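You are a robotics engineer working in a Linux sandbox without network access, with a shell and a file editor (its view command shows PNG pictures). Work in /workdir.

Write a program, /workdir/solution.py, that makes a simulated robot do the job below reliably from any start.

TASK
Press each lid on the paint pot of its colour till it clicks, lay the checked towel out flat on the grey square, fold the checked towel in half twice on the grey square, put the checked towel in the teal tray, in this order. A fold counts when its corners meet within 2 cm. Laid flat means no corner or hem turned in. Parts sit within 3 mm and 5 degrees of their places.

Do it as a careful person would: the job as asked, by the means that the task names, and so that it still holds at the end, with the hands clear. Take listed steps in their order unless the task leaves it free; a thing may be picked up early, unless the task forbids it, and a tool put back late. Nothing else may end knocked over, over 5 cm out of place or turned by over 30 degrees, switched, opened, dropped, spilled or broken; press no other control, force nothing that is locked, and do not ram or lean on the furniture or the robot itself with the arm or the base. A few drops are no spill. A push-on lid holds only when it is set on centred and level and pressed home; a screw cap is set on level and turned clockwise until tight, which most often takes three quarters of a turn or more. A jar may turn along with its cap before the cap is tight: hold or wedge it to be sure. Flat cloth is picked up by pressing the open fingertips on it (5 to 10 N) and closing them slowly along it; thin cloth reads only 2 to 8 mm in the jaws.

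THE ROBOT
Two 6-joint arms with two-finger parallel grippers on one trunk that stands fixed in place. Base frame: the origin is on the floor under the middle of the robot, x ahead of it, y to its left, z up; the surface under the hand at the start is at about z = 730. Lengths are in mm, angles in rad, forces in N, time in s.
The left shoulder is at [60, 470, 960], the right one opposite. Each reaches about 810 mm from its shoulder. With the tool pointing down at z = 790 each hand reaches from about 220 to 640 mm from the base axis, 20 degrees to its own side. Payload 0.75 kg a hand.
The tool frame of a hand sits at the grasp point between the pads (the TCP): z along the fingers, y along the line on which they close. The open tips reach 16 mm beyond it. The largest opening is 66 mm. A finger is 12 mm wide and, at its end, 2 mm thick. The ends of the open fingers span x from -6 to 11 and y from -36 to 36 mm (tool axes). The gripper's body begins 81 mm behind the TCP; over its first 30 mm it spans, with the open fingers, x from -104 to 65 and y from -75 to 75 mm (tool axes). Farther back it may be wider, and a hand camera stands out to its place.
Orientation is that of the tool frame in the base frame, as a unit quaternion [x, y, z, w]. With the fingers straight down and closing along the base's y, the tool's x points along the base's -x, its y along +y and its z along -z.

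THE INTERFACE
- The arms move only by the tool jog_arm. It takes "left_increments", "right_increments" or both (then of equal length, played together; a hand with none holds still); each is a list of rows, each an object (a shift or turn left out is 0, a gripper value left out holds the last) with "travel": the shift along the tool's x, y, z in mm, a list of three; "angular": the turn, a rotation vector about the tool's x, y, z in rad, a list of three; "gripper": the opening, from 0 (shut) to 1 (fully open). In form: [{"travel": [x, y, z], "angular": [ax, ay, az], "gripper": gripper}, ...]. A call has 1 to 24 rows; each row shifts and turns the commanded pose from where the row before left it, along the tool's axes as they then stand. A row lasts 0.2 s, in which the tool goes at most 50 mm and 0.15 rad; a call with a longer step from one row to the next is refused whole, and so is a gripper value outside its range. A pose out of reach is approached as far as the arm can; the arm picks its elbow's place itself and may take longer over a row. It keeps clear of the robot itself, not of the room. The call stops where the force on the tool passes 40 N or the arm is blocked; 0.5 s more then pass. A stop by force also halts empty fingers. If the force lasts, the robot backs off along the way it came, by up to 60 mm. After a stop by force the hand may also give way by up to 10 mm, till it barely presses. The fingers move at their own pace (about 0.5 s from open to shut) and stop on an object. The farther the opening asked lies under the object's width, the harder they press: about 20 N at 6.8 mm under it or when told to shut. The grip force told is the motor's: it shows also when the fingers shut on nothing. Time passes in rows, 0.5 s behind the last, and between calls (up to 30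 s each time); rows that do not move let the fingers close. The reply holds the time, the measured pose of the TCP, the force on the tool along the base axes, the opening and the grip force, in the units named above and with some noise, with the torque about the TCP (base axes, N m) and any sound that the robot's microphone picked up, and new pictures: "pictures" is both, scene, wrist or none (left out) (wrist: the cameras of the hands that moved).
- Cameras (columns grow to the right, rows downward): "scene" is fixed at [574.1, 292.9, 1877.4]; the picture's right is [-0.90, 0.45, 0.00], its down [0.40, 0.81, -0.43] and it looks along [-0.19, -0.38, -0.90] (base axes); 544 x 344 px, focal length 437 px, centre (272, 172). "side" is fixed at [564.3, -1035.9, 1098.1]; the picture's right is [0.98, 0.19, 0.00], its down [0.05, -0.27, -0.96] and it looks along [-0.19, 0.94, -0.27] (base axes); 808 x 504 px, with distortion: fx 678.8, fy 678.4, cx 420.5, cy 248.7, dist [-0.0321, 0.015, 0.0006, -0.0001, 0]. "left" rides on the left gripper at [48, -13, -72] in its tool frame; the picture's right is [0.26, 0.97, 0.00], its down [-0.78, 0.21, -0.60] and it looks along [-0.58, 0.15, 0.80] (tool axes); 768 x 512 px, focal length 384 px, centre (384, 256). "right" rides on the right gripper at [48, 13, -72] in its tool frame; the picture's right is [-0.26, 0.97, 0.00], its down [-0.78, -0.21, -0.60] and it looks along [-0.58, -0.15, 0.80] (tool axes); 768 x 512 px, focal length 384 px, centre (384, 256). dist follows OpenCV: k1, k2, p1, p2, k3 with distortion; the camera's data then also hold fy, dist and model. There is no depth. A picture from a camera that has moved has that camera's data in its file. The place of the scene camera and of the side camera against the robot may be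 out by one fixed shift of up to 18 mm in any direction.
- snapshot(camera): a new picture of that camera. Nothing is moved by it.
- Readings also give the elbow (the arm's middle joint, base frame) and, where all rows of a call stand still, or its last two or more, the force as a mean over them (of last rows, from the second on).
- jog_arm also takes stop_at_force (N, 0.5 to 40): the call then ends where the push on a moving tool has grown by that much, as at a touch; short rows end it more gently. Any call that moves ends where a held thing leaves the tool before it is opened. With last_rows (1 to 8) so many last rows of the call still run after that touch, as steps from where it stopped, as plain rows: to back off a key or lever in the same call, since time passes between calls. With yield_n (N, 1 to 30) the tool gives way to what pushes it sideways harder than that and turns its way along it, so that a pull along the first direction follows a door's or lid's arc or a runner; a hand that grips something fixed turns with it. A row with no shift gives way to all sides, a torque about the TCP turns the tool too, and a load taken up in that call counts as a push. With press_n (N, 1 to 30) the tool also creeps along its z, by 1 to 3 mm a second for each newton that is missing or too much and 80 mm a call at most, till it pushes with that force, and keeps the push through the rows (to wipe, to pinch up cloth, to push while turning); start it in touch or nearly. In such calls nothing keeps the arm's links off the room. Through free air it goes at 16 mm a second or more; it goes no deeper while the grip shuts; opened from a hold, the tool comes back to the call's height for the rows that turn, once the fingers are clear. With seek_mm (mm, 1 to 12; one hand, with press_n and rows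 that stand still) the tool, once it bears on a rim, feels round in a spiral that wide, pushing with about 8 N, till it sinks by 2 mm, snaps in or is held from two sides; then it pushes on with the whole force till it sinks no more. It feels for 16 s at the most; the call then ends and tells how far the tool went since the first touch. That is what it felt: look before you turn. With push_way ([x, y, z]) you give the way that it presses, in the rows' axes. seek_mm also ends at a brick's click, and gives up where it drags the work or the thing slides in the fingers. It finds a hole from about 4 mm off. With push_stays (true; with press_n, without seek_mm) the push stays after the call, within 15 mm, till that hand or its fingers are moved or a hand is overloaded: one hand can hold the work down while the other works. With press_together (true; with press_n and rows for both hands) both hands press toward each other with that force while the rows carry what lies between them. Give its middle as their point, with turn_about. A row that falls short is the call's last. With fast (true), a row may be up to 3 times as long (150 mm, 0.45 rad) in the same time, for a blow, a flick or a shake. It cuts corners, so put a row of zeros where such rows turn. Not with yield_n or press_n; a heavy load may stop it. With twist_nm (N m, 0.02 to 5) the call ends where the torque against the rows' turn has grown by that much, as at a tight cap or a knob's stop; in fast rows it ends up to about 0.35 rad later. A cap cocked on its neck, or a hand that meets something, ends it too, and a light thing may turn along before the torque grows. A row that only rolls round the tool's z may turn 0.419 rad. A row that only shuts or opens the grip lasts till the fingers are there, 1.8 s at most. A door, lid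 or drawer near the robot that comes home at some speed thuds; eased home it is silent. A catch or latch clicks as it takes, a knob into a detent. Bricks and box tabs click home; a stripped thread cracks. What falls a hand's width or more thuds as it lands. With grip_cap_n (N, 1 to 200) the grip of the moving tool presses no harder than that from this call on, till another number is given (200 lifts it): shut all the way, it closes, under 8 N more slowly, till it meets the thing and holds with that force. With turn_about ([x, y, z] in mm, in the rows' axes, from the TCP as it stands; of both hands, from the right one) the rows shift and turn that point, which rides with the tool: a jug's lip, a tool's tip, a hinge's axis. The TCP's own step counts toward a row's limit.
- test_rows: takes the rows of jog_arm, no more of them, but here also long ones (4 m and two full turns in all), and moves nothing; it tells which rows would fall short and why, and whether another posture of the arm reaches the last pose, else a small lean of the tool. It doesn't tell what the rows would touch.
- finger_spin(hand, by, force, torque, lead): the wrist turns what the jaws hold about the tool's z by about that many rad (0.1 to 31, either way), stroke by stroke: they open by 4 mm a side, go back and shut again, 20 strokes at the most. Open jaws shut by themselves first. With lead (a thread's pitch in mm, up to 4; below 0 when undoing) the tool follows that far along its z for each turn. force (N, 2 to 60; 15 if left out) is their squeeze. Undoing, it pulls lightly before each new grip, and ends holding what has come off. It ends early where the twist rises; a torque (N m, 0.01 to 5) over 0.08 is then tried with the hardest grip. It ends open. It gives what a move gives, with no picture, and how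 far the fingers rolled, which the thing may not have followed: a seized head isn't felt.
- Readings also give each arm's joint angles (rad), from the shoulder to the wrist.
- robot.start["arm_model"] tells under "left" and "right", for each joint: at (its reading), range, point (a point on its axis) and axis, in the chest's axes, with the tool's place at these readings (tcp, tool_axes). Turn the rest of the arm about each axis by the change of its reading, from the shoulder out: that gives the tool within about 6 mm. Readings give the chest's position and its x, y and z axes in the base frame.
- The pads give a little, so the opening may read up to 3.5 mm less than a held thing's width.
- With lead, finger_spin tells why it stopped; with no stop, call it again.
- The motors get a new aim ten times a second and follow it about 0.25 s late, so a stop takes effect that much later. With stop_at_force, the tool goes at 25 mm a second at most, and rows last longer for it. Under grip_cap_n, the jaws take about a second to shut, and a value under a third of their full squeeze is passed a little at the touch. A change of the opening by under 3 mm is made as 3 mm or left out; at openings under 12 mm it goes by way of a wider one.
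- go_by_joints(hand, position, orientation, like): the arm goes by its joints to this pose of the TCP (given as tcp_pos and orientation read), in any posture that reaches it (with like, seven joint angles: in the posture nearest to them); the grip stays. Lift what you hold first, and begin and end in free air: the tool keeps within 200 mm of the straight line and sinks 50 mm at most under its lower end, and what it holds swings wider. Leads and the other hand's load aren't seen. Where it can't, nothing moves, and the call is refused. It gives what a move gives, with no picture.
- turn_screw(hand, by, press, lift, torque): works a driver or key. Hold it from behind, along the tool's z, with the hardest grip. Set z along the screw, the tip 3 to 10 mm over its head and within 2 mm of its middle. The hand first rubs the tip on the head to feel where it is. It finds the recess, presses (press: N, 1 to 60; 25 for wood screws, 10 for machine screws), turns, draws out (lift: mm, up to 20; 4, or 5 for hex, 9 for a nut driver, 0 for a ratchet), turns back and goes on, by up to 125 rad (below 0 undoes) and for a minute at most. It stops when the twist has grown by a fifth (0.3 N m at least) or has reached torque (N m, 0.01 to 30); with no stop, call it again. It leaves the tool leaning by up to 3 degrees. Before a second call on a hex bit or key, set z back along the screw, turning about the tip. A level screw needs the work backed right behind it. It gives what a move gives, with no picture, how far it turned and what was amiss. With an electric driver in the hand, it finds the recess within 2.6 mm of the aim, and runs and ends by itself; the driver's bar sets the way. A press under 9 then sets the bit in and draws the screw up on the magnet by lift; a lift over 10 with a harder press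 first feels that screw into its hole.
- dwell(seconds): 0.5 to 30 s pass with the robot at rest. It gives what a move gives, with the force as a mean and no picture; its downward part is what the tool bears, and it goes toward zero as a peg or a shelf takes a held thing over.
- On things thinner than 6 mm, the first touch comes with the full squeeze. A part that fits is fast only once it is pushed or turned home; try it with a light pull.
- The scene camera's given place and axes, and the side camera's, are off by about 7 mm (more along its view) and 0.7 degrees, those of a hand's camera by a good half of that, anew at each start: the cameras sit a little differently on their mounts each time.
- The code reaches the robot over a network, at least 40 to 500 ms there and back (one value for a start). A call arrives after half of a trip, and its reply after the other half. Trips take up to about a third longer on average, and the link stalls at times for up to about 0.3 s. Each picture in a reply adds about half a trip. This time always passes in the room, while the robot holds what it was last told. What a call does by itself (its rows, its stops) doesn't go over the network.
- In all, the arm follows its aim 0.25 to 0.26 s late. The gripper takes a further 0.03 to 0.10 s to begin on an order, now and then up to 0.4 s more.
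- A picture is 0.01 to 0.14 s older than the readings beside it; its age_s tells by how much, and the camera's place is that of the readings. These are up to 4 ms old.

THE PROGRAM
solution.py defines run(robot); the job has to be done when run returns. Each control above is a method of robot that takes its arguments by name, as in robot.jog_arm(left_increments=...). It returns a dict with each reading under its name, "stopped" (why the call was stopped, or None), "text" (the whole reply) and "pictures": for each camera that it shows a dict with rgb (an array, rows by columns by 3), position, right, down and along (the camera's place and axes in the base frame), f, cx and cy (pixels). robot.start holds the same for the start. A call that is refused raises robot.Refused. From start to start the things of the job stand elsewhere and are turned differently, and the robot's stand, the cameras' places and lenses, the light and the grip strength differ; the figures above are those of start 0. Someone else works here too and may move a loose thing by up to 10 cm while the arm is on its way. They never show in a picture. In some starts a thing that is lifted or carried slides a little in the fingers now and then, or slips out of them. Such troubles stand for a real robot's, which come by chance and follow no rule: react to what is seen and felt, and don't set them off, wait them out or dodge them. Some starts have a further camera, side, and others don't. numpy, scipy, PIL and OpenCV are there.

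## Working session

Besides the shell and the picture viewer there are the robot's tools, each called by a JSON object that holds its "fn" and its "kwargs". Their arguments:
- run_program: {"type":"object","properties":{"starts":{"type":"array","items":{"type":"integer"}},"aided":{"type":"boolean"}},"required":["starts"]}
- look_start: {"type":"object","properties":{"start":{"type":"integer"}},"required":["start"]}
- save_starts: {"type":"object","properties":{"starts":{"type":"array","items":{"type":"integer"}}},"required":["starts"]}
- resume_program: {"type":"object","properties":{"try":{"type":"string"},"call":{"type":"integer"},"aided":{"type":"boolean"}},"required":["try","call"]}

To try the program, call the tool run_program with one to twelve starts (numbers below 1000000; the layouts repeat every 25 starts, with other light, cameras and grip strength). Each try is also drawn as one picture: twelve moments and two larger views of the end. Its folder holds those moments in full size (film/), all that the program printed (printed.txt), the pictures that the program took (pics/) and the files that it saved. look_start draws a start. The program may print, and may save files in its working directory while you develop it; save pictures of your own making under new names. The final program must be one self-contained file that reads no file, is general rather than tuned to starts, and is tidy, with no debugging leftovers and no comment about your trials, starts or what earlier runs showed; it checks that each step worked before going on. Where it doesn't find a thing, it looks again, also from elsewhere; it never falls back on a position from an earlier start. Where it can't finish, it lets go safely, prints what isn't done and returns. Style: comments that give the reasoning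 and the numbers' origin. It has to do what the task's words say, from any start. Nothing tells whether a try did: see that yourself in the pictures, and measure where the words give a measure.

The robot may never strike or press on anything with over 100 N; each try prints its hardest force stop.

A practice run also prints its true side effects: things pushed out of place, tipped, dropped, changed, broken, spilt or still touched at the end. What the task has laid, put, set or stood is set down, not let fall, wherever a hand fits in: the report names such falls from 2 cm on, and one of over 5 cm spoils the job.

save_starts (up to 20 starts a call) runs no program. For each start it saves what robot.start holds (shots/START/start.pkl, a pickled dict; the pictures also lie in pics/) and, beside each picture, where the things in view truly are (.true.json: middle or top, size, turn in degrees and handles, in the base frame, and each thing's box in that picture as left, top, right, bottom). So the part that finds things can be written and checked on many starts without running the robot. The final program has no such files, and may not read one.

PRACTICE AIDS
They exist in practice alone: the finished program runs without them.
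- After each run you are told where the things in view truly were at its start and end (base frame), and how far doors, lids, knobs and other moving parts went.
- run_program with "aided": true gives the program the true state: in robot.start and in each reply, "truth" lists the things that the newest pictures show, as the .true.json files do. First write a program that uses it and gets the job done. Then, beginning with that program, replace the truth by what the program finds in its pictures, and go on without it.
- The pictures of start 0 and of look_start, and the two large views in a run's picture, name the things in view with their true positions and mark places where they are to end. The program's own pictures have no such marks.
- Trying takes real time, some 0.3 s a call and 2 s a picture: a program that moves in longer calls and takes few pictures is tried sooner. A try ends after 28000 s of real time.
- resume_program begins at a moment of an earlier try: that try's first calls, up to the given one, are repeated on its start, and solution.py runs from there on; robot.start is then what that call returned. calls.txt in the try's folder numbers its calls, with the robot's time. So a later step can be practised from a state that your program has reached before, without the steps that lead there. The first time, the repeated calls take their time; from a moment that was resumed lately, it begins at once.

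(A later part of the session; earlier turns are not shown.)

{"fn": "run_program", "kwargs": {"starts": [129,132,137,148,146,106,109,110,111,113,116,122], "aided": true}}

```text
start 129: the program ran to its end; ended at 885 s after 479 calls; force stops 1, the hardest at 42 N; side effects: none; picture: runs/080_start129/film.png
truly, at the start (base frame, mm): four-pot paint set middle [383.0, -519.0, 750.0], turned -84.0 degrees; blue paint lid middle [462.0, -337.0, 735.0], turned 142.0 degrees; yellow paint lid middle [435.0, -428.0, 735.0], turned -171.0 degrees; purple paint lid middle [248.0, -439.0, 735.0], turned 178.0 degrees; orange paint lid middle [561.0, -512.0, 735.0], turned 64.0 degrees; checked towel middle [346.0, -223.0, 750.0], its own corners [[291.0, -82.0, 750.0], [272.0, -174.0, 731.0], [423.0, -314.0, 733.0], [373.0, -207.0, 780.0]], 23% lying open; grey square top [480.0, 195.0, 730.0], turned -90.0 degrees; towel tray top [618.0, -293.0, 734.0], turned -90.0 degrees
truly, at the end (base frame, mm): four-pot paint set middle [377.0, -519.0, 750.0], turned -84.0 degrees; blue paint lid middle [297.0, -528.0, 769.0], turned 153.0 degrees; yellow paint lid middle [350.0, -522.0, 769.0], turned 173.0 degrees; purple paint lid middle [404.0, -516.0, 769.0], turned 176.0 degrees; orange paint lid middle [458.0, -510.0, 769.0], turned -134.0 degrees; checked towel middle [618.0, -263.0, 741.0], its own corners [[667.0, -364.0, 741.0], [667.0, -343.0, 741.0], [660.0, -365.0, 735.0], [668.0, -368.0, 735.0]], 26% lying open; grey square top [480.0, 195.0, 730.0], turned -90.0 degrees; towel tray top [618.0, -293.0, 734.0], turned -90.0 degrees; yellow t-shirt middle [447.0, 599.0, 782.0], its own corners (two of the hem, then the upper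 outer ends) [[544.0, 630.0, 779.0], [541.0, 565.0, 785.0], [475.0, 543.0, 780.0], [469.0, 655.0, 780.0]], the middle of its top edge [546.0, 600.0, 777.0], 27% lying open; folded yellow t-shirt middle [465.0, 593.0, 760.0], turned -89.0 degrees; folded yellow t-shirt middle [460.0, 597.0, 740.0], turned -91.0 degrees; teal tray middle [618.0, -293.0, 742.0], turned -90.0 degrees
Done: the lids are on, and the towel lies folded in the tray.
t 884.8

start 132: the program ran to its end; ended at 1134 s after 638 calls; force stops 1, the hardest at 41 N; side effects: none; picture: runs/080_start132/film.png
truly, at the start (base frame, mm): four-pot paint set middle [353.0, -509.0, 750.0], turned 84.0 degrees; blue paint lid middle [451.0, -340.0, 735.0], turned -171.0 degrees; yellow paint lid middle [591.0, -421.0, 735.0], turned -179.0 degrees; purple paint lid middle [278.0, -368.0, 735.0], turned -104.0 degrees; orange paint lid middle [537.0, -446.0, 735.0], turned -166.0 degrees; checked towel middle [414.0, -204.0, 753.0], its own corners [[381.0, -91.0, 735.0], [340.0, -146.0, 731.0], [488.0, -338.0, 746.0], [411.0, -164.0, 755.0]], 21% lying open; grey square top [480.0, 195.0, 730.0], turned -90.0 degrees; towel tray top [604.0, -170.0, 734.0], turned -86.0 degrees; teal tray middle [604.0, -170.0, 742.0], turned -86.0 degrees
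truly, at the end (base frame, mm): four-pot paint set middle [349.0, -508.0, 750.0], turned 84.0 degrees; blue paint lid middle [429.0, -517.0, 769.0], turned 163.0 degrees; yellow paint lid middle [376.0, -511.0, 769.0], turned 109.0 degrees; purple paint lid middle [322.0, -505.0, 769.0], turned -136.0 degrees; orange paint lid middle [268.0, -499.0, 769.0], turned -175.0 degrees; checked towel middle [598.0, -151.0, 738.0], its own corners [[681.0, -231.0, 743.0], [673.0, -232.0, 735.0], [669.0, -223.0, 752.0], [675.0, -229.0, 747.0]], 26% lying open; grey square top [480.0, 195.0, 730.0], turned -90.0 degrees; towel tray top [604.0, -170.0, 734.0], turned -86.0 degrees; yellow t-shirt middle [447.0, 599.0, 782.0], its own corners (two of the hem, then the upper outer ends) [[544.0, 630.0, 779.0], [541.0, 565.0, 785.0], [475.0, 543.0, 780.0], [469.0, 655.0, 780.0]], the middle of its top edge [546.0, 600.0, 777.0], 27% lying open; folded yellow t-shirt middle [465.0, 593.0, 760.0], turned -89.0 degrees; folded yellow t-shirt middle [460.0, 597.0, 740.0], turned -91.0 degrees
truly, parts that move: second window handle turns from 0 (shut) to 90 (open) degrees: 0 at the start, 0 to 0 on the way, 0 at the end
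Done: the lids are on, and the towel lies folded in the tray.
t 1134.1

start 137: the program ran to its end; ended at 1326 s after 692 calls; force stops 0; side effects: none; picture: runs/080_start137/film.png
truly, at the start (base frame, mm): four-pot paint set middle [407.0, -412.0, 750.0], turned -93.0 degrees; blue paint lid middle [276.0, -254.0, 735.0], turned -167.0 degrees; yellow paint lid middle [587.0, -374.0, 735.0], turned 3.0 degrees; purple paint lid middle [265.0, -330.0, 735.0], turned -83.0 degrees; orange paint lid middle [390.0, -330.0, 735.0], turned 174.0 degrees; checked towel middle [397.0, -138.0, 749.0], its own corners [[312.0, -3.0, 731.0], [325.0, -77.0, 731.0], [477.0, -234.0, 766.0], [524.0, -145.0, 735.0]], 26% lying open; grey square top [480.0, 295.0, 730.0], turned -90.0 degrees; towel tray top [600.0, -104.0, 734.0], turned -93.0 degrees; teal tray middle [600.0, -104.0, 742.0], turned -93.0 degrees
truly, at the end (base frame, mm): four-pot paint set middle [419.0, -410.0, 750.0], turned -93.0 degrees; blue paint lid middle [338.0, -406.0, 769.0], turned 161.0 degrees; yellow paint lid middle [392.0, -409.0, 769.0], turned -41.0 degrees; purple paint lid middle [446.0, -411.0, 769.0], turned -105.0 degrees; orange paint lid middle [500.0, -414.0, 769.0], turned 159.0 degrees; checked towel middle [317.0, 233.0, 741.0], its own corners [[329.0, 27.0, 733.0], [363.0, 105.0, 746.0], [297.0, 454.0, 731.0], [363.0, 221.0, 742.0]], 31% lying open; grey square top [480.0, 295.0, 730.0], turned -90.0 degrees; towel tray top [600.0, -104.0, 734.0], turned -93.0 degrees; yellow t-shirt middle [447.0, 699.0, 782.0], its own corners (two of the hem, then the upper outer ends) [[544.0, 730.0, 779.0], [541.0, 666.0, 785.0], [475.0, 644.0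, 780.0], [468.0, 755.0, 780.0]], the middle of its top edge [546.0, 700.0, 777.0], 27% lying open; folded yellow t-shirt middle [465.0, 693.0, 760.0], turned -89.0 degrees; folded yellow t-shirt middle [460.0, 697.0, 740.0], turned -91.0 degrees
Stopped, since time cap. Not done: lay the towel flat; fold it in half; fold it again; put it in the tray.
t 1325.5

start 148: the program ran to its end; ended at 1262 s after 661 calls; force stops 0; side effects: none; picture: runs/080_start148/film.png
truly, at the start (base frame, mm): four-pot paint set middle [387.0, -367.0, 750.0], turned -105.0 degrees; blue paint lid middle [331.0, -265.0, 735.0], turned -172.0 degrees; yellow paint lid middle [540.0, -304.0, 735.0], turned 102.0 degrees; purple paint lid middle [342.0, -174.0, 735.0], turned 37.0 degrees; orange paint lid middle [596.0, -364.0, 735.0], turned 131.0 degrees; checked towel middle [367.0, -84.0, 749.0], its own corners [[272.0, 28.0, 731.0], [285.0, -20.0, 731.0], [474.0, -173.0, 731.0], [376.0, -51.0, 770.0]], 24% lying open; grey square top [530.0, 345.0, 730.0], turned -90.0 degrees; towel tray top [624.0, -70.0, 734.0], turned -79.0 degrees; teal tray middle [624.0, -70.0, 742.0], turned -79.0 degrees
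truly, at the end (base frame, mm): four-pot paint set middle [385.0, -364.0, 750.0], turned -105.0 degrees; blue paint lid middle [307.0, -344.0, 769.0], turned 178.0 degrees; yellow paint lid middle [359.0, -357.0, 769.0], turned 103.0 degrees; purple paint lid middle [411.0, -371.0, 769.0], turned 7.0 degrees; orange paint lid middle [463.0, -385.0, 769.0], turned 133.0 degrees; checked towel middle [403.0, 375.0, 749.0], its own corners [[384.0, 324.0, 733.0], [379.0, 313.0, 731.0], [370.0, 260.0, 731.0], [392.0, 285.0, 743.0]], 21% lying open; grey square top [530.0, 345.0, 730.0], turned -90.0 degrees; towel tray top [624.0, -70.0, 734.0], turned -79.0 degrees; yellow t-shirt middle [497.0, 749.0, 782.0], its own corners (two of the hem, then the upper outer ends) [[594.0, 780.0, 779.0], [591.0, 716.0, 785.0], [525.0, 694.0, 780.0], [518.0, 805.0, 780.0]], the middle of its top edge [596.0, 750.0, 777.0], 27% lying open; folded yellow t-shirt middle [515.0, 743.0, 760.0], turned -89.0 degrees; folded yellow t-shirt middle [510.0, 747.0, 740.0], turned -91.0 degrees; teal tray middle [624.0, -70.0, 742.0], turned -79.0 degrees
truly, parts that move: second window handle turns from 0 (shut) to 90 (open) degrees: 0 at the start, 0 to 0 on the way, 0 at the end
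Stopped, since time cap. Not done: lay the towel flat; fold it in half; fold it again; put it in the tray.
t 1261.2

start 146: the program ran to its end; ended at 627 s after 349 calls; force stops 0; side effects: none; picture: runs/080_start146/film.png
truly, at the start (base frame, mm): four-pot paint set middle [453.0, -466.0, 750.0], turned -92.0 degrees; blue paint lid middle [321.0, -398.0, 735.0], turned -142.0 degrees; yellow paint lid middle [474.0, -361.0, 735.0], turned 115.0 degrees; purple paint lid middle [286.0, -468.0, 735.0], turned -3.0 degrees; orange paint lid middle [712.0, -402.0, 735.0], turned -176.0 degrees; checked towel middle [394.0, -180.0, 749.0], its own corners [[291.0, -66.0, 731.0], [313.0, -117.0, 743.0], [486.0, -258.0, 731.0], [403.0, -160.0, 767.0]], 24% lying open; grey square top [530.0, 245.0, 730.0], turned -90.0 degrees; towel tray top [672.0, -210.0, 734.0], turned -90.0 degrees
truly, at the end (base frame, mm): four-pot paint set middle [455.0, -468.0, 750.0], turned -92.0 degrees; blue paint lid middle [374.0, -464.0, 769.0], turned -156.0 degrees; yellow paint lid middle [428.0, -467.0, 769.0], turned 101.0 degrees; purple paint lid middle [482.0, -469.0, 769.0], turned -3.0 degrees; orange paint lid middle [536.0, -471.0, 769.0], turned -33.0 degrees; checked towel middle [685.0, -183.0, 741.0], its own corners [[724.0, -284.0, 739.0], [729.0, -295.0, 739.0], [734.0, -295.0, 744.0], [721.0, -264.0, 743.0]], 26% lying open; grey square top [530.0, 245.0, 730.0], turned -90.0 degrees; towel tray top [672.0, -210.0, 734.0], turned -90.0 degrees; yellow t-shirt middle [497.0, 649.0, 782.0], its own corners (two of the hem, then the upper outer ends) [[594.0, 680.0, 779.0], [591.0, 615.0, 785.0], [525.0, 593.0, 780.0],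 [519.0, 705.0, 780.0]], the middle of its top edge [596.0, 650.0, 777.0], 27% lying open; folded yellow t-shirt middle [515.0, 643.0, 760.0], turned -89.0 degrees; folded yellow t-shirt middle [510.0, 647.0, 740.0], turned -91.0 degrees; teal tray middle [672.0, -210.0, 742.0], turned -90.0 degrees
truly, parts that move: second window handle turns from 0 (shut) to 90 (open) degrees: 0 at the start, 0 to 0 on the way, 0 at the end
Done: the lids are on, and the towel lies folded in the tray.
t 627.0

start 106: the program ran to its end; ended at 1271 s after 731 calls; force stops 0; side effects: none; picture: runs/080_start106/film.png
truly, at the start (base frame, mm): four-pot paint set middle [458.0, -522.0, 750.0], turned -89.0 degrees; blue paint lid middle [498.0, -460.0, 735.0], turned -101.0 degrees; yellow paint lid middle [463.0, -347.0, 735.0], turned 48.0 degrees; purple paint lid middle [410.0, -448.0, 735.0], turned 61.0 degrees; orange paint lid middle [272.0, -488.0, 735.0], turned -144.0 degrees; checked towel middle [341.0, -246.0, 751.0], its own corners [[289.0, -119.0, 760.0], [258.0, -179.0, 731.0], [451.0, -332.0, 737.0], [458.0, -240.0, 731.0]], 23% lying open; grey square top [480.0, 195.0, 730.0], turned -90.0 degrees; towel tray top [622.0, -260.0, 734.0], turned -90.0 degrees; teal tray middle [622.0, -260.0, 742.0], turned -90.0 degrees
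truly, at the end (base frame, mm): four-pot paint set middle [468.0, -525.0, 750.0], turned -89.0 degrees; blue paint lid middle [387.0, -526.0, 769.0], turned -67.0 degrees; yellow paint lid middle [441.0, -526.0, 769.0], turned 23.0 degrees; purple paint lid middle [495.0, -525.0, 769.0], turned 49.0 degrees; orange paint lid middle [549.0, -524.0, 769.0], turned -144.0 degrees; checked towel middle [354.0, 245.0, 740.0], its own corners [[383.0, 35.0, 733.0], [293.0, 133.0, 737.0], [318.0, 462.0, 760.0], [321.0, 291.0, 733.0]], 38% lying open; grey square top [480.0, 195.0, 730.0], turned -90.0 degrees; towel tray top [622.0, -260.0, 734.0], turned -90.0 degrees; yellow t-shirt middle [447.0, 599.0, 782.0], its own corners (two of the hem, then the upper outer ends) [[544.0, 630.0, 779.0], [541.0, 565.0, 785.0], [475.0, 543.0, 780.0], [469.0, 655.0, 780.0]], the middle of its top edge [546.0, 600.0, 777.0], 27% lying open; folded yellow t-shirt middle [465.0, 593.0, 760.0], turned -89.0 degrees; folded yellow t-shirt middle [460.0, 597.0, 740.0], turned -91.0 degrees; teal tray middle [622.0, -260.0, 742.0], turned -90.0 degrees
truly, parts that move: second window handle turns from 0 (shut) to 90 (open) degrees: 0 at the start, 0 to 0 on the way, 0 at the end
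Stopped, since time cap. Not done: lay the towel flat; fold it in half; fold it again; put it in the tray.
t 1270.9

start 109: the program ran to its end; ended at 970 s after 492 calls; force stops 0; side effects: none; picture: runs/080_start109/film.png
truly, at the start (base frame, mm): four-pot paint set middle [421.0, -487.0, 750.0], turned -93.0 degrees; blue paint lid middle [268.0, -423.0, 735.0], turned 26.0 degrees; yellow paint lid middle [251.0, -360.0, 735.0], turned 175.0 degrees; purple paint lid middle [319.0, -336.0, 735.0], turned 146.0 degrees; orange paint lid middle [365.0, -410.0, 735.0], turned -167.0 degrees; checked towel middle [384.0, -224.0, 750.0], its own corners [[333.0, -113.0, 731.0], [300.0, -173.0, 731.0], [474.0, -338.0, 737.0], [407.0, -223.0, 787.0]], 23% lying open; grey square top [480.0, 195.0, 730.0], turned -90.0 degrees; towel tray top [600.0, -249.0, 734.0], turned -82.0 degrees; teal tray middle [600.0, -249.0, 742.0], turned -82.0 degrees
truly, at the end (base frame, mm): four-pot paint set middle [424.0, -485.0, 750.0], turned -93.0 degrees; blue paint lid middle [343.0, -480.0, 769.0], turned 10.0 degrees; yellow paint lid middle [397.0, -483.0, 769.0], turned 166.0 degrees; purple paint lid middle [450.0, -486.0, 769.0], turned 122.0 degrees; orange paint lid middle [504.0, -489.0, 769.0], turned -180.0 degrees; checked towel middle [615.0, -236.0, 739.0], its own corners [[673.0, -331.0, 742.0], [668.0, -331.0, 755.0], [666.0, -324.0, 735.0], [675.0, -330.0, 740.0]], 26% lying open; grey square top [480.0, 195.0, 730.0], turned -90.0 degrees; towel tray top [600.0, -249.0, 734.0], turned -82.0 degrees; yellow t-shirt middle [447.0, 599.0, 782.0], its own corners (two of the hem, then the upper outer ends) [[544.0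, 630.0, 779.0], [541.0, 565.0, 785.0], [475.0, 543.0, 780.0], [469.0, 655.0, 780.0]], the middle of its top edge [546.0, 600.0, 777.0], 27% lying open; folded yellow t-shirt middle [465.0, 593.0, 760.0], turned -89.0 degrees; folded yellow t-shirt middle [460.0, 597.0, 740.0], turned -91.0 degrees; teal tray middle [600.0, -249.0, 742.0], turned -82.0 degrees
truly, parts that move: second window handle turns from 0 (shut) to 90 (open) degrees: 0 at the start, 0 to 0 on the way, 0 at the end
Done: the lids are on, and the towel lies folded in the tray.
t 969.0

start 110: the program ran to its end; ended at 1269 s after 703 calls; force stops 0; side effects: none; picture: runs/080_start110/film.png
truly, at the start (base frame, mm): four-pot paint set middle [419.0, -454.0, 750.0], turned -86.0 degrees; blue paint lid middle [527.0, -332.0, 735.0], turned -1.0 degrees; yellow paint lid middle [389.0, -341.0, 735.0], turned 159.0 degrees; purple paint lid middle [334.0, -259.0, 735.0], turned -144.0 degrees; orange paint lid middle [523.0, -382.0, 735.0], turned 4.0 degrees; checked towel middle [382.0, -191.0, 749.0], its own corners [[332.0, -56.0, 741.0], [319.0, -140.0, 731.0], [477.0, -301.0, 734.0], [396.0, -160.0, 753.0]], 22% lying open; grey square top [530.0, 245.0, 730.0], turned -90.0 degrees; towel tray top [671.0, -240.0, 734.0], turned -89.0 degrees; teal tray middle [671.0, -240.0, 742.0], turned -89.0 degrees
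truly, at the end (base frame, mm): four-pot paint set middle [417.0, -454.0, 750.0], turned -86.0 degrees; blue paint lid middle [337.0, -459.0, 769.0], turned -45.0 degrees; yellow paint lid middle [390.0, -456.0, 769.0], turned 141.0 degrees; purple paint lid middle [444.0, -452.0, 769.0], turned -179.0 degrees; orange paint lid middle [498.0, -448.0, 769.0], turned -19.0 degrees; checked towel middle [364.0, 210.0, 742.0], its own corners [[333.0, 129.0, 732.0], [374.0, 14.0, 731.0], [395.0, 271.0, 732.0], [341.0, 440.0, 731.0]], 44% lying open; grey square top [530.0, 245.0, 730.0], turned -90.0 degrees; towel tray top [671.0, -240.0, 734.0], turned -89.0 degrees; yellow t-shirt middle [497.0, 649.0, 782.0], its own corners (two of the hem, then the upper outer ends) [[594.0, 680.0, 779.0], [591.0, 615.0, 785.0], [525.0, 593.0, 780.0], [519.0, 705.0, 780.0]], the middle of its top edge [596.0, 650.0, 777.0], 27% lying open; folded yellow t-shirt middle [515.0, 643.0, 760.0], turned -89.0 degrees; folded yellow t-shirt middle [510.0, 647.0, 740.0], turned -91.0 degrees; teal tray middle [671.0, -240.0, 742.0], turned -89.0 degrees
Stopped, since time cap. Not done: lay the towel flat; fold it in half; fold it again; put it in the tray.
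t 1268.3

start 111: the program ran to its end; ended at 619 s after 332 calls; force stops 0; side effects: none; picture: runs/080_start111/film.png
truly, at the start (base frame, mm): four-pot paint set middle [382.0, -507.0, 750.0], turned -86.0 degrees; blue paint lid middle [253.0, -437.0, 735.0], turned 173.0 degrees; yellow paint lid middle [389.0, -409.0, 735.0], turned 127.0 degrees; purple paint lid middle [298.0, -349.0, 735.0], turned 119.0 degrees; orange paint lid middle [610.0, -441.0, 735.0], turned -178.0 degrees; checked towel middle [339.0, -234.0, 748.0], its own corners [[287.0, -127.0, 736.0], [255.0, -200.0, 731.0], [449.0, -299.0, 731.0], [423.0, -146.0, 736.0]], 28% lying open; grey square top [480.0, 195.0, 730.0], turned -90.0 degrees; towel tray top [620.0, -223.0, 734.0], turned -90.0 degrees; teal tray middle [620.0, -223.0, 742.0], turned -90.0 degrees
truly, at the end (base frame, mm): four-pot paint set middle [374.0, -504.0, 750.0], turned -86.0 degrees; blue paint lid middle [294.0, -510.0, 769.0], turned 153.0 degrees; yellow paint lid middle [347.0, -506.0, 769.0], turned 107.0 degrees; purple paint lid middle [401.0, -502.0, 769.0], turned 85.0 degrees; orange paint lid middle [455.0, -499.0, 769.0], turned 39.0 degrees; checked towel middle [628.0, -207.0, 739.0], its own corners [[697.0, -293.0, 737.0], [699.0, -297.0, 738.0], [694.0, -301.0, 739.0], [692.0, -289.0, 751.0]], 26% lying open; grey square top [480.0, 195.0, 730.0], turned -90.0 degrees; towel tray top [620.0, -223.0, 734.0], turned -90.0 degrees; yellow t-shirt middle [447.0, 599.0, 782.0], its own corners (two of the hem, then the upper outer ends) [[544.0, 630.0, 779.0], [541.0, 565.0, 785.0], [475.0, 543.0, 780.0], [469.0, 655.0, 780.0]], the middle of its top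 edge [546.0, 600.0, 777.0], 27% lying open; folded yellow t-shirt middle [465.0, 593.0, 760.0], turned -89.0 degrees; folded yellow t-shirt middle [460.0, 597.0, 740.0], turned -91.0 degrees
truly, parts that move: second window handle turns from 0 (shut) to 90 (open) degrees: 0 at the start, 0 to 0 on the way, 0 at the end
Done: the lids are on, and the towel lies folded in the tray.
t 618.8

start 113: the program ran to its end; ended at 1265 s after 668 calls; force stops 0; side effects: none; picture: runs/080_start113/film.png
truly, at the start (base frame, mm): four-pot paint set middle [421.0, -419.0, 750.0], turned -88.0 degrees; blue paint lid middle [459.0, -291.0, 735.0], turned -7.0 degrees; yellow paint lid middle [304.0, -247.0, 735.0], turned 174.0 degrees; purple paint lid middle [307.0, -343.0, 735.0], turned 60.0 degrees; orange paint lid middle [552.0, -345.0, 735.0], turned -22.0 degrees; checked towel middle [318.0, -117.0, 746.0], its own corners [[282.0, 12.0, 753.0], [252.0, -64.0, 731.0], [397.0, -210.0, 731.0], [433.0, -87.0, 737.0]], 27% lying open; grey square top [480.0, 295.0, 730.0], turned -90.0 degrees; towel tray top [611.0, -137.0, 734.0], turned -88.0 degrees; teal tray middle [611.0, -137.0, 742.0], turned -88.0 degrees
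truly, at the end (base frame, mm): four-pot paint set middle [433.0, -418.0, 750.0], turned -87.0 degrees; blue paint lid middle [352.0, -421.0, 769.0], turned -25.0 degrees; yellow paint lid middle [406.0, -419.0, 769.0], turned 124.0 degrees; purple paint lid middle [460.0, -416.0, 769.0], turned 41.0 degrees; orange paint lid middle [514.0, -414.0, 769.0], turned -29.0 degrees; checked towel middle [436.0, 248.0, 735.0], its own corners [[336.0, 295.0, 731.0], [493.0, 459.0, 731.0], [270.0, 180.0, 748.0], [474.0, 67.0, 731.0]], 57% lying open; grey square top [480.0, 295.0, 730.0], turned -90.0 degrees; towel tray top [611.0, -137.0, 734.0], turned -88.0 degrees; yellow t-shirt middle [447.0, 699.0, 782.0], its own corners (two of the hem, then the upper outer ends) [[544.0, 730.0, 779.0], [541.0, 665.0, 785.0], [475.0, 643.0, 780.0], [469.0, 755.0, 780.0]], the middle of its top edge [546.0, 700.0, 777.0], 27% lying open; folded yellow t-shirt middle [465.0, 693.0, 760.0], turned -89.0 degrees; folded yellow t-shirt middle [460.0, 697.0, 740.0], turned -91.0 degrees; teal tray middle [611.0, -137.0, 742.0], turned -88.0 degrees
Stopped, since time cap. Not done: lay the towel flat; fold it in half; fold it again; put it in the tray.
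t 1264.2

start 116: the program ran to its end; ended at 1285 s after 683 calls; force stops 1, the hardest at 41 N; side effects: none; picture: runs/080_start116/film.png
truly, at the start (base frame, mm): four-pot paint set middle [399.0, -514.0, 750.0], turned -94.0 degrees; blue paint lid middle [512.0, -443.0, 735.0], turned 83.0 degrees; yellow paint lid middle [450.0, -326.0, 735.0], turned -90.0 degrees; purple paint lid middle [289.0, -373.0, 735.0], turned -67.0 degrees; orange paint lid middle [448.0, -398.0, 735.0], turned -88.0 degrees; checked towel middle [339.0, -205.0, 750.0], its own corners [[239.0, -98.0, 731.0], [266.0, -152.0, 731.0], [435.0, -288.0, 731.0], [433.0, -186.0, 761.0]], 23% lying open; grey square top [480.0, 195.0, 730.0], turned -90.0 degrees; towel tray top [622.0, -260.0, 734.0], turned -90.0 degrees; teal tray middle [622.0, -260.0, 742.0], turned -90.0 degrees
truly, at the end (base frame, mm): four-pot paint set middle [395.0, -514.0, 750.0], turned -94.0 degrees; blue paint lid middle [315.0, -508.0, 769.0], turned 71.0 degrees; yellow paint lid middle [368.0, -512.0, 769.0], turned -42.0 degrees; purple paint lid middle [422.0, -516.0, 769.0], turned -90.0 degrees; orange paint lid middle [476.0, -519.0, 769.0], turned -106.0 degrees; checked towel middle [429.0, 165.0, 732.0], its own corners [[492.0, -67.0, 732.0], [246.0, 30.0, 745.0], [365.0, 398.0, 737.0], [598.0, 290.0, 731.0]], 98% lying open; grey square top [480.0, 195.0, 730.0], turned -90.0 degrees; towel tray top [622.0, -260.0, 734.0], turned -90.0 degrees; yellow t-shirt middle [447.0, 599.0, 782.0], its own corners (two of the hem, then the upper outer ends) [[544.0, 630.0, 779.0], [541.0, 565.0, 785.0], [475.0, 543.0, 780.0], [469.0, 655.0, 780.0]], the middle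 of its top edge [546.0, 600.0, 777.0], 27% lying open; folded yellow t-shirt middle [465.0, 593.0, 760.0], turned -89.0 degrees; folded yellow t-shirt middle [460.0, 597.0, 740.0], turned -91.0 degrees; teal tray middle [622.0, -260.0, 742.0], turned -90.0 degrees
truly, parts that move: second window handle turns from 0 (shut) to 90 (open) degrees: 0 at the start, 0 to 0 on the way, 0 at the end
Stopped, since time cap. Not done: lay the towel flat; fold it in half; fold it again; put it in the tray.
t 1284.6

start 122: the program ran to its end; ended at 953 s after 540 calls; force stops 1, the hardest at 40 N; side effects: none; picture: runs/080_start122/film.png
truly, at the start (base frame, mm): four-pot paint set middle [389.0, -471.0, 750.0], turned -89.0 degrees; blue paint lid middle [304.0, -369.0, 735.0], turned -173.0 degrees; yellow paint lid middle [634.0, -333.0, 735.0], turned -114.0 degrees; purple paint lid middle [311.0, -286.0, 735.0], turned -163.0 degrees; orange paint lid middle [378.0, -358.0, 735.0], turned 171.0 degrees; checked towel middle [405.0, -182.0, 752.0], its own corners [[318.0, -55.0, 734.0], [343.0, -118.0, 731.0], [462.0, -284.0, 731.0], [407.0, -197.0, 786.0]], 23% lying open; grey square top [480.0, 245.0, 730.0], turned -90.0 degrees; towel tray top [568.0, -135.0, 734.0], turned -83.0 degrees; teal tray middle [568.0, -135.0, 742.0], turned -83.0 degrees
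truly, at the end (base frame, mm): four-pot paint set middle [384.0, -469.0, 750.0], turned -89.0 degrees; blue paint lid middle [303.0, -470.0, 769.0], turned 166.0 degrees; yellow paint lid middle [357.0, -470.0, 769.0], turned 39.0 degrees; purple paint lid middle [411.0, -469.0, 769.0], turned 162.0 degrees; orange paint lid middle [465.0, -468.0, 769.0], turned 152.0 degrees; checked towel middle [576.0, -117.0, 738.0], its own corners [[643.0, -196.0, 749.0], [637.0, -207.0, 739.0], [649.0, -208.0, 736.0], [647.0, -209.0, 735.0]], 26% lying open; grey square top [480.0, 245.0, 730.0], turned -90.0 degrees; towel tray top [569.0, -135.0, 734.0], turned -83.0 degrees; yellow t-shirt middle [447.0, 649.0, 782.0], its own corners (two of the hem, then the upper outer ends) [[544.0, 680.0, 779.0], [541.0, 616.0, 785.0], [475.0, 594.0, 780.0], [468.0, 705.0, 780.0]], the middle of its top edge [546.0, 650.0, 777.0], 27% lying open; folded yellow t-shirt middle [465.0, 643.0, 760.0], turned -89.0 degrees; folded yellow t-shirt middle [460.0, 647.0, 740.0], turned -91.0 degrees; teal tray middle [569.0, -135.0, 742.0], turned -83.0 degrees
Done: the lids are on, and the towel lies folded in the tray.
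t 952.8
```

```bash
cd /workdir && python3 seq.py 080 129,132,146,109,111,122
```

```text
080_start109 [STOP the force on the tool cha] [STOP the force on the tool cha] [STOP the force on the tool cha] [STOP the force on the tool cha] [STOP the force on the tool cha] [STOP the force on the tool cha] [STOP the force on the tool cha] [STOP the force on the tool cha] [STOP the force on the tool cha] [STOP the force on the tool cha] [STOP the force on the tool cha] LIDS DONE 
  t311 #160 a0.25 h0: T R4.2 ->0.3 
  t352 #180 a0.29 h0: T L5.8 ->0.33 
  t396 #202 a0.3 h0: C L3.2 C R2.4 taut361 ->0.33 
  t488 #246 a0.33 h0: T L8.0 C R0.0 C R2.4 taut421 EARS #2971 [(337,C,1)] [(192,0)] Ch R2.2 taut317 LAYnear bE f0 BODY 287.0 [137.1 223.8] 207.989597960006 ->0.94 
  t671 #339 a0.96 h1: DRAG ->0.95 
  t698 #352 a0.97 h1: PULL 17/12 ->0.99 
  t736 #370 FOLD L2.2 R2.2 step1 [4,7,390,395,396,389] L5.0 step2 [12,5,5,15,4,12] WEDGED 12.4 WEDGED 11.6 R11.6 step3 [9,7,7,13,6,14] R6.6 step3 [13,11,3,21,12,16] ALLDONE 969.0 step3 [13,11,3,21,12,16]
080_start111 [STOP the force on the tool cha] [STOP the force on the tool cha] [STOP the force on the tool cha] [STOP the force on the tool cha] LIDS DONE 
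  t199 #102 a0.29 h0: T R4.5 ->0.34 
  t238 #122 a0.32 h0: T L5.3 ->0.35 
  t278 #144 a0.34 h0: T L0.0 T L2.2 C R2.5 taut434 EARS #1961 [(323,C,1)] [(215,0)] Ch R2.2 taut321 LAYnear bE f0 BODY 344.0 [145.  235.4] 209.75261573793014 ->0.97 
  t453 #239 FOLD L2.2 R2.2 step1 [2,8,393,391,393,391] L3.4 step2 [2,12,15,7,8,13] R4.2 step3 [4,17,15,6,8,16] ALLDONE 618.8 step3 [4,17,15,6,8,16]
080_start122 [STOP the force on the tool cha] [STOP the force on the tool cha] [STOP the force on the tool cha] [STOP the force on the tool cha] LIDS DONE 
  t187 #104 a0.26 h0: T L7.6 ->0.32 
  t224 #126 a0.3 h0: C L2.4 C R2.7 taut443 EARS #1681 [(348,C,1)] [(219,0)] ->0.56 
  t318 #179 a0.56 h0: C L2.4 C R2.7 taut441 EARS #2211 [(318,T,0)] [] Th L2.2 taut331 LAYnear bE f0 BODY 0.0  247.11862527536002 ->0.16 
  t473 #257 a0.16 h0: T L11.9 ->0.3 
  t520 #280 a0.3 h0: C L2.2 C R2.2 taut386 ->0.37 
  t591 #321 a0.36 h0: T L2.2 C R0.0 C R2.2 taut402 EARS #3701 [(322,C,1)] [(200,0)] Ch L2.7 taut333 LAYnear bE f0 BODY 322.0 [141.9 270.7] 248.07122420884414 ->0.97 
  t744 #411 a0.97 h2: PULL 11/6 ->0.98 
  t782 #431 FOLD L2.2 R2.2 step1 [21,4,396,388,396,388] [STOP the force on the tool pas] L2.8 step2 [24,4,27,28,27,25] WEDGED 15.5 R8.0 step3 [16,2,19,12,18,10] ALLDONE 952.8 step3 [16,2,19,12,18,10]
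080_start129 [STOP the force on the tool cha] [STOP the force on the tool cha] [STOP the force on the tool cha] [STOP the force on the tool cha] LIDS DONE 
  t200 #107 a0.25 h0: T L4.4 ->0.37 
  t243 #129 a0.36 h0: T L2.2 C R2.6 taut385 ->0.29 
  t320 #171 a0.28 h0: T L2.6 T R0.0 T R2.9 taut326 ->0.33 
  t410 #218 a0.31 h0: T L0.0 T L0.0 T L2.2 ->0.34 
  t498 #260 a0.35 h0: C L2.4 C R2.9 taut441 EARS #3001 [(341,C,0)] [(222,0)] Ch L2.2 taut333 LAYnear bE f0 BODY 302.0 [138.8 256.3] 216.12343160733437 ->0.92 
  t640 #341 a0.92 h1: PULL 38/11 ->1.0 
  t678 #363 a1.0 h2: DRAG ->0.99 
  t714 #380 FOLD L2.2 R2.2 step1 [17,4,391,384,395,380] [STOP the force on the tool pas] L3.3 step2 [19,5,10,31,15,26] R4.4 step3 [21,8,7,23,9,25] ALLDONE 884.8 step3 [21,8,7,23,9,25]
080_start132 T L4.9 [STOP the force on the tool cha] [STOP the force on the tool cha] [STOP the force on the tool cha] [STOP the force on the tool cha] LIDS DONE 
  t252 #131 a0.33 h0: T L4.6 C R3.0 taut362 ->0.33 
  t329 #173 a0.33 h0: T L1.5 ->0.4 
  t382 #199 a0.4 h0: T L3.0 T R2.7 taut362 ->0.31 
  t463 #242 a0.31 h0: T L3.8 C R3.0 taut358 ->0.34 
  t536 #284 a0.32 h0: C L3.0 C R2.7 taut440 EARS #3251 [(335,C,1)] [(211,0)] Ch L2.3 taut329 LAYnear bE f0 BODY 322.0 [142.9 299.6] 262.21268700397155 ->0.94 
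  t680 #368 a0.95 h1: SWEEP right [299.  85.] 18.577716668710302 ->0.93 
  t710 #385 a0.94 h1: SWEEP right [294.4  89.9] 13.69083267697001 ->0.93 
  t740 #402 a0.94 h1: FLIP Ch L2.3 Ch R2.7 taut344 LAYfar b15 f0 ->0.82 
  t806 #439 a0.84 h1: Ch L2.7 Ch R2.7 taut341 LAYnear bE f0 BODY 262.0 [134.4 280.7] 267.81622091996803 ->0.96 
  t891 #490 a0.98 h2: SWEEP left [12.  70.1] 12.203215550001325 ->0.96 
  t915 #505 a0.97 h2: PULL 15/6 ->1.0 
  t952 #527 FOLD L2.3 R2.3 step1 [10,3,395,395,397,393] [STOP the force on the tool pas] L6.1 step2 [7,5,15,20,19,17] R4.6 step3 [11,9,7,19,17,12] ALLDONE 1134.1 step3 [11,9,7,19,17,12]
080_start146 [STOP the force on the tool cha] [STOP the force on the tool cha] [STOP the force on the tool cha] [STOP the force on the tool cha] LIDS DONE 
  t226 #109 a0.27 h0: T L4.3 ->0.36 
  t262 #131 a0.35 h0: T L3.1 T R2.7 taut442 EARS #1741 [(339,C,1)] [] Ch L2.3 taut342 LAYnear bE f0 BODY 332.0 [141.7 256. ] 220.30510980765564 ->0.91 
  t416 #219 a0.92 h2: PULL 31/0 ->1.0 
  t456 #241 FOLD L2.7 R2.3 step1 [7,8,396,396,402,390] L2.7 step2 [7,29,33,13,14,31] R4.7 step3 [12,33,20,7,15,32] ALLDONE 627.0 step3 [12,33,20,7,15,32]
```

```bash
cd /workdir && python3 seq.py 080 137,148,106,110,113,116
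```

```text
080_start106 [STOP the force on the tool cha] [STOP the force on the tool cha] [STOP the force on the tool cha] [STOP the force on the tool cha] LIDS DONE 
  t194 #112 a0.26 h0: T R3.1 ->0.31 
  t228 #132 a0.27 h0: T L2.7 ->0.5 
  t265 #154 a0.49 h0: C L2.7 T R2.4 taut429 EARS #1971 [(324,C,1)] [(223,0)] Ch R2.4 taut321 LAYnear bE f0 BODY 324.0 [145.4 225.8] 210.2448343413946 ->0.97 
  t414 #239 a0.98 h2: DRAG ->0.99 
  t434 #252 a1.0 h2: SWEEP left [323.1 415.9] 12.924062498909867 ->0.98 
  t453 #265 a0.99 h2: SWEEP left [323.8 405.4] 12.653410253993535 ->0.97 
  t473 #278 FOLD L2.4 R2.4 step1 [13,28,375,392,403,364] 
  t529 #309 a0.49 h1: Th L3.7 Ch R2.9 taut352 LAYfar b15 f30 ->0.5 
  t604 #352 a0.51 h0: C L0.0 C L2.4 C R2.0 taut435 EARS #4061 [] [(230,0)] C L2.4 #4220 [] [] ->0.43 
  t734 #433 a0.43 h0: C L2.4 ->0.44 
  t774 #455 a0.44 h0: C L2.6 T R2.7 taut390 ->0.4 
  t852 #497 a0.41 h0: T L2.4 T R1.5 taut409 EARS #5371 [(319,C,1)] [(231,0)] Ch L2.6 taut313 LAYnear bE f0 BODY 378.0 [146.  213.3] 205.80916866667738 ->0.56 
  t1005 #583 a0.47 h0: T R3.6 ->0.29 
  t1051 #609 a0.36 h0: T R4.4 ->0.32 
  t1092 #631 a0.31 h0: T L4.9 ->0.28 
  t1128 #651 a0.28 h0: T L4.1 T R2.6 taut376 ->0.35 
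  t1206 #695 a0.34 h0: T L3.6 T R11.1 ->0.38 UNFINISHED time cap ALLDONE 1270.9 step3 [133,173,263,330,432,160]
080_start110 [STOP the force on the tool cha] [STOP the force on the tool cha] [STOP the force on the tool cha] [STOP the force on the tool cha] [STOP the force on the tool cha] LIDS DONE 
  t213 #114 a0.22 h0: T L9.2 ->0.33 
  t251 #136 a0.33 h0: T L2.5 T R2.8 taut394 ->0.33 
  t328 #178 a0.32 h0: T L3.0 T R3.0 taut418 EARS #2181 [(337,T,0)] [] Th L2.2 taut326 LAYnear bE f0 BODY 137.0 [115.3 240.3] 212.60071917460908 ->0.93 
  t479 #261 a0.94 h2: SWEEP left [21.1 11.6] 20.899096693051547 ->0.92 
  t498 #274 a0.94 h2: SWEEP left [24.2 16.1] 20.81187108621445 ->0.91 
  t518 #287 a0.93 h2: FLIP Ch L2.5 Ch R2.5 taut345 LAYfar b15 f10 ->0.86 
  t583 #325 a0.85 h2: DRAG ->0.86 
  t606 #338 a0.87 h2: PULL 24/8 ->0.85 
  t636 #356 a0.86 h2: PULL 25/7 ->0.82 
  t680 #378 a0.84 h2: PULL 30/4 ->0.84 
  t715 #398 a0.84 h2: Ch L2.5 Ch R2.5 taut349 LAYnear bE f0 BODY 331.0 [137.4 228.2] 223.9405348363348 ->0.96 
  t806 #450 a0.97 h1: PULL 14/7 ->0.97 
  t845 #470 FOLD L2.2 R2.0 step1 [15,4,396,390,397,389] WEDGED 12.8 WEDGED 12.2 L11.0 step2 [9,4,377,381,378,380] 
  t952 #534 a0.49 h0: C L2.0 T R0.0 T R2.8 taut381 ->0.38 
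  t1040 #582 a0.39 h0: T L9.8 T R3.2 taut317 ->0.35 
  t1117 #622 a0.35 h0: T L2.2 ->0.29 
  t1168 #648 a0.3 h0: T L7.8 T R0.0 T R2.0 taut385 ->0.44 UNFINISHED time cap ALLDONE 1268.3 step3 [122,177,311,257,154,427]
080_start113 [STOP the force on the tool cha] [STOP the force on the tool cha] [STOP the force on the tool cha] [STOP the force on the tool cha] [STOP the force on the tool cha] LIDS DONE 
  t277 #137 a0.25 h0: C L5.5 ->0.32 
  t318 #159 a0.31 h0: T L3.3 C R3.3 taut435 EARS #2011 [(336,C,1)] [(207,0)] Ch L2.4 taut336 LAYnear bE f0 BODY 345.0 [143.  236.4] 202.15658625183872 ->0.93 
  t474 #245 a0.94 h1: NEAR ->0.94 
  t504 #260 a0.95 h2: DRAG ->0.95 
  t529 #275 a0.95 h2: PULL 25/-3 ->0.99 
  t570 #297 FOLD L2.2 R2.2 step1 [8,9,396,393,400,389] L2.4 step2 [9,36,45,12,11,42] 
  t692 #366 a0.26 h0: C L2.4 ->0.42 
  t734 #388 a0.42 h0: C L1.8 C R2.2 taut405 EARS #4311 [(357,C,0)] [] ->0.56 
  t838 #442 a0.57 h0: C L2.6 T R4.0 taut379 ->0.35 
  t917 #483 a0.32 h0: T L3.7 C R2.9 taut380 ->0.37 
  t1004 #528 a0.37 h0: T L2.6 T R2.6 taut412 EARS #5691 [(324,C,1)] [] Ch L2.4 taut319 LAYnear bE f0 BODY 289.0 [134.6 241.1] 208.8070493610589 ->0.92 
  t1159 #612 a0.94 h0: C L2.4 C R3.5 taut400 EARS #6531 [(317,T,0)] [] ->0.57 UNFINISHED time cap ALLDONE 1264.2 step3 [227,233,266,357,133,392]
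080_start116 [STOP the force on the tool cha] [STOP the force on the tool cha] [STOP the force on the tool cha] [STOP the force on the tool cha] LIDS DONE 
  t202 #105 a0.25 h0: T L13.0 ->0.38 
  t243 #127 a0.38 h0: T L2.2 C R2.8 taut445 EARS #1681 [(350,T,0)] [] Ch R2.2 taut348 LAYnear bE f0 BODY 296.0 [138.2 222.4] 223.70590502740353 ->0.98 
  t408 #215 FOLD L2.2 R2.2 step1 [28,7,391,377,397,371] 
  t466 #246 a0.49 h1: Ch L2.4 Ch R2.4 taut341 LAYfar b15 f30 ->0.93 
  t547 #288 a0.95 h1: Ch L2.4 Ch R2.4 taut336 LAYnear bE f0 BODY 314.0 [140.  236.1] 217.41671336857445 ->0.99 
  t644 #340 a0.99 h2: SWEEP left [ 9.2 31.3] 14.181129247075836 ->0.98 
  t668 #355 FOLD L2.2 R2.2 step1 [27,6,392,381,395,378] [STOP the force on the tool pas] WEDGED 8.6 L2.4 step2 [26,27,14,19,29,21] 
  t772 #412 a0.26 h0: T L3.0 ->0.4 
  t814 #434 a0.41 h0: T L2.4 ->0.38 
  t865 #457 a0.39 h0: C L3.2 T R3.0 taut411 EARS #4991 [(340,T,0)] [] Ch R2.6 taut342 LAYnear bE f0 BODY 164.0 [120.4 214.9] 220.36613057350442 ->0.95 
  t1040 #545 a0.95 h1: SWEEP left [273.  401.8] 12.57961221491908 ->0.94 
  t1064 #560 a0.95 h0: C L2.4 C R3.0 taut446 EARS #6011 [(347,C,1)] [(237,0)] Ch R3.0 taut340 LAYnear bE f0 BODY 268.0 [137.2 230.7] 219.27988526454223 ->0.99 
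  t1224 #647 a0.98 h1: DRAG ->0.99 
  t1246 #660 a1.0 h2: SWEEP left [  1.8 111.7] 15.407512990836034 SWEEP left [393.8 390.6] 14.208874766277866 ->0.98 UNFINISHED time cap ALLDONE 1284.6 step3 [264,256,372,386,482,437]
080_start137 [STOP the force on the tool cha] [STOP the force on the tool cha] [STOP the force on the tool cha] [STOP the force on the tool cha] [STOP the force on the tool cha] LIDS DONE 
  t194 #110 a0.28 h0: T L5.4 ->0.29 
  t230 #132 a0.29 h0: T L2.7 C R2.7 taut397 EARS #1731 [(325,C,1)] [(196,0)] Th L3.5 taut327 LAYnear bE f0 BODY 0.0  209.21038588490902 ->0.2 
  t388 #208 a0.19 h0: T L1.9 ->0.36 
  t424 #228 a0.38 h0: T L3.0 T R0.0 T R1.9 taut354 ->0.36 
  t521 #277 a0.36 h0: T L2.7 T R2.2 taut386 ->0.42 
  t603 #320 a0.42 h0: T L3.0 T R4.6 ->0.44 
  t669 #354 a0.45 h0: T L4.3 T R3.5 taut340 ->0.36 
  t744 #394 a0.36 h0: T L0.0 T L3.8 T R4.3 ->0.32 
  t833 #436 a0.32 h0: T L5.1 C R3.0 taut398 EARS #4781 [(342,T,0)] [] Th L9.2 Th L2.7 taut318 LAYnear bE f0 BODY 0.0  213.50959770454406 ->0.13 
  t1014 #522 a0.14 h0: T L5.9 ->0.16 
  t1051 #542 a0.18 h0: ->0.16 
  t1060 #547 a0.18 h0: T L4.3 ->0.32 
  t1104 #570 a0.31 h0: T L3.8 T R4.3 ->0.31 
  t1169 #604 a0.3 h0: T L4.1 T R3.2 taut380 ->0.3 
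  t1246 #647 a0.28 h0: T L4.6 T R3.5 taut340 ->0.31 UNFINISHED time cap ALLDONE 1325.5 step3 [86,242,197,355,428,116]
080_start148 [STOP the force on the tool cha] [STOP the force on the tool cha] [STOP the force on the tool cha] [STOP the force on the tool cha] LIDS DONE 
  t230 #116 a0.23 h0: T L6.9 ->0.36 
  t281 #141 a0.35 h0: C L2.3 C R2.3 taut431 EARS #1821 [(328,C,0)] [(191,0)] Ch R2.3 taut332 LAYnear bE f0 BODY 368.0 [137.2 150.8] 162.52099553811178 ->0.97 
  t434 #223 a0.99 h2: DRAG ->1.0 
  t482 #248 FOLD L2.3 R2.3 step1 [25,11,396,393,407,382] 
  t558 #290 a0.51 h2: PULL 90/56 ->0.51 
  t595 #308 a0.5 h1: NEAR ->0.5 
  t618 #319 a0.5 h1: NEAR ->0.49 
  t640 #330 a0.5 h0: C L3.3 C R3.0 taut348 ->0.35 
  t721 #369 a0.35 h0: T L3.3 ->0.41 
  t769 #394 a0.41 h0: C L2.3 C R2.3 taut381 ->0.35 
  t849 #435 a0.36 h0: T L2.3 ->0.33 
  t898 #460 a0.33 h0: T L2.3 C R2.3 taut439 EARS #5021 [(344,C,1)] [] Ch R2.6 taut332 LAYnear bE f0 BODY 318.0 [132.2 150.2] 162.5177261948723 ->0.96 
  t1054 #543 a0.99 h2: DRAG ->0.99 
  t1101 #568 FOLD L2.3 R2.6 step1 [20,8,396,396,402,390] L2.6 step2 [21,26,20,22,16,19] 
  t1216 #635 a0.26 h0: T L2.3 ->0.21 UNFINISHED time cap ALLDONE 1261.2 step3 [12,35,41,53,65,33]
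```

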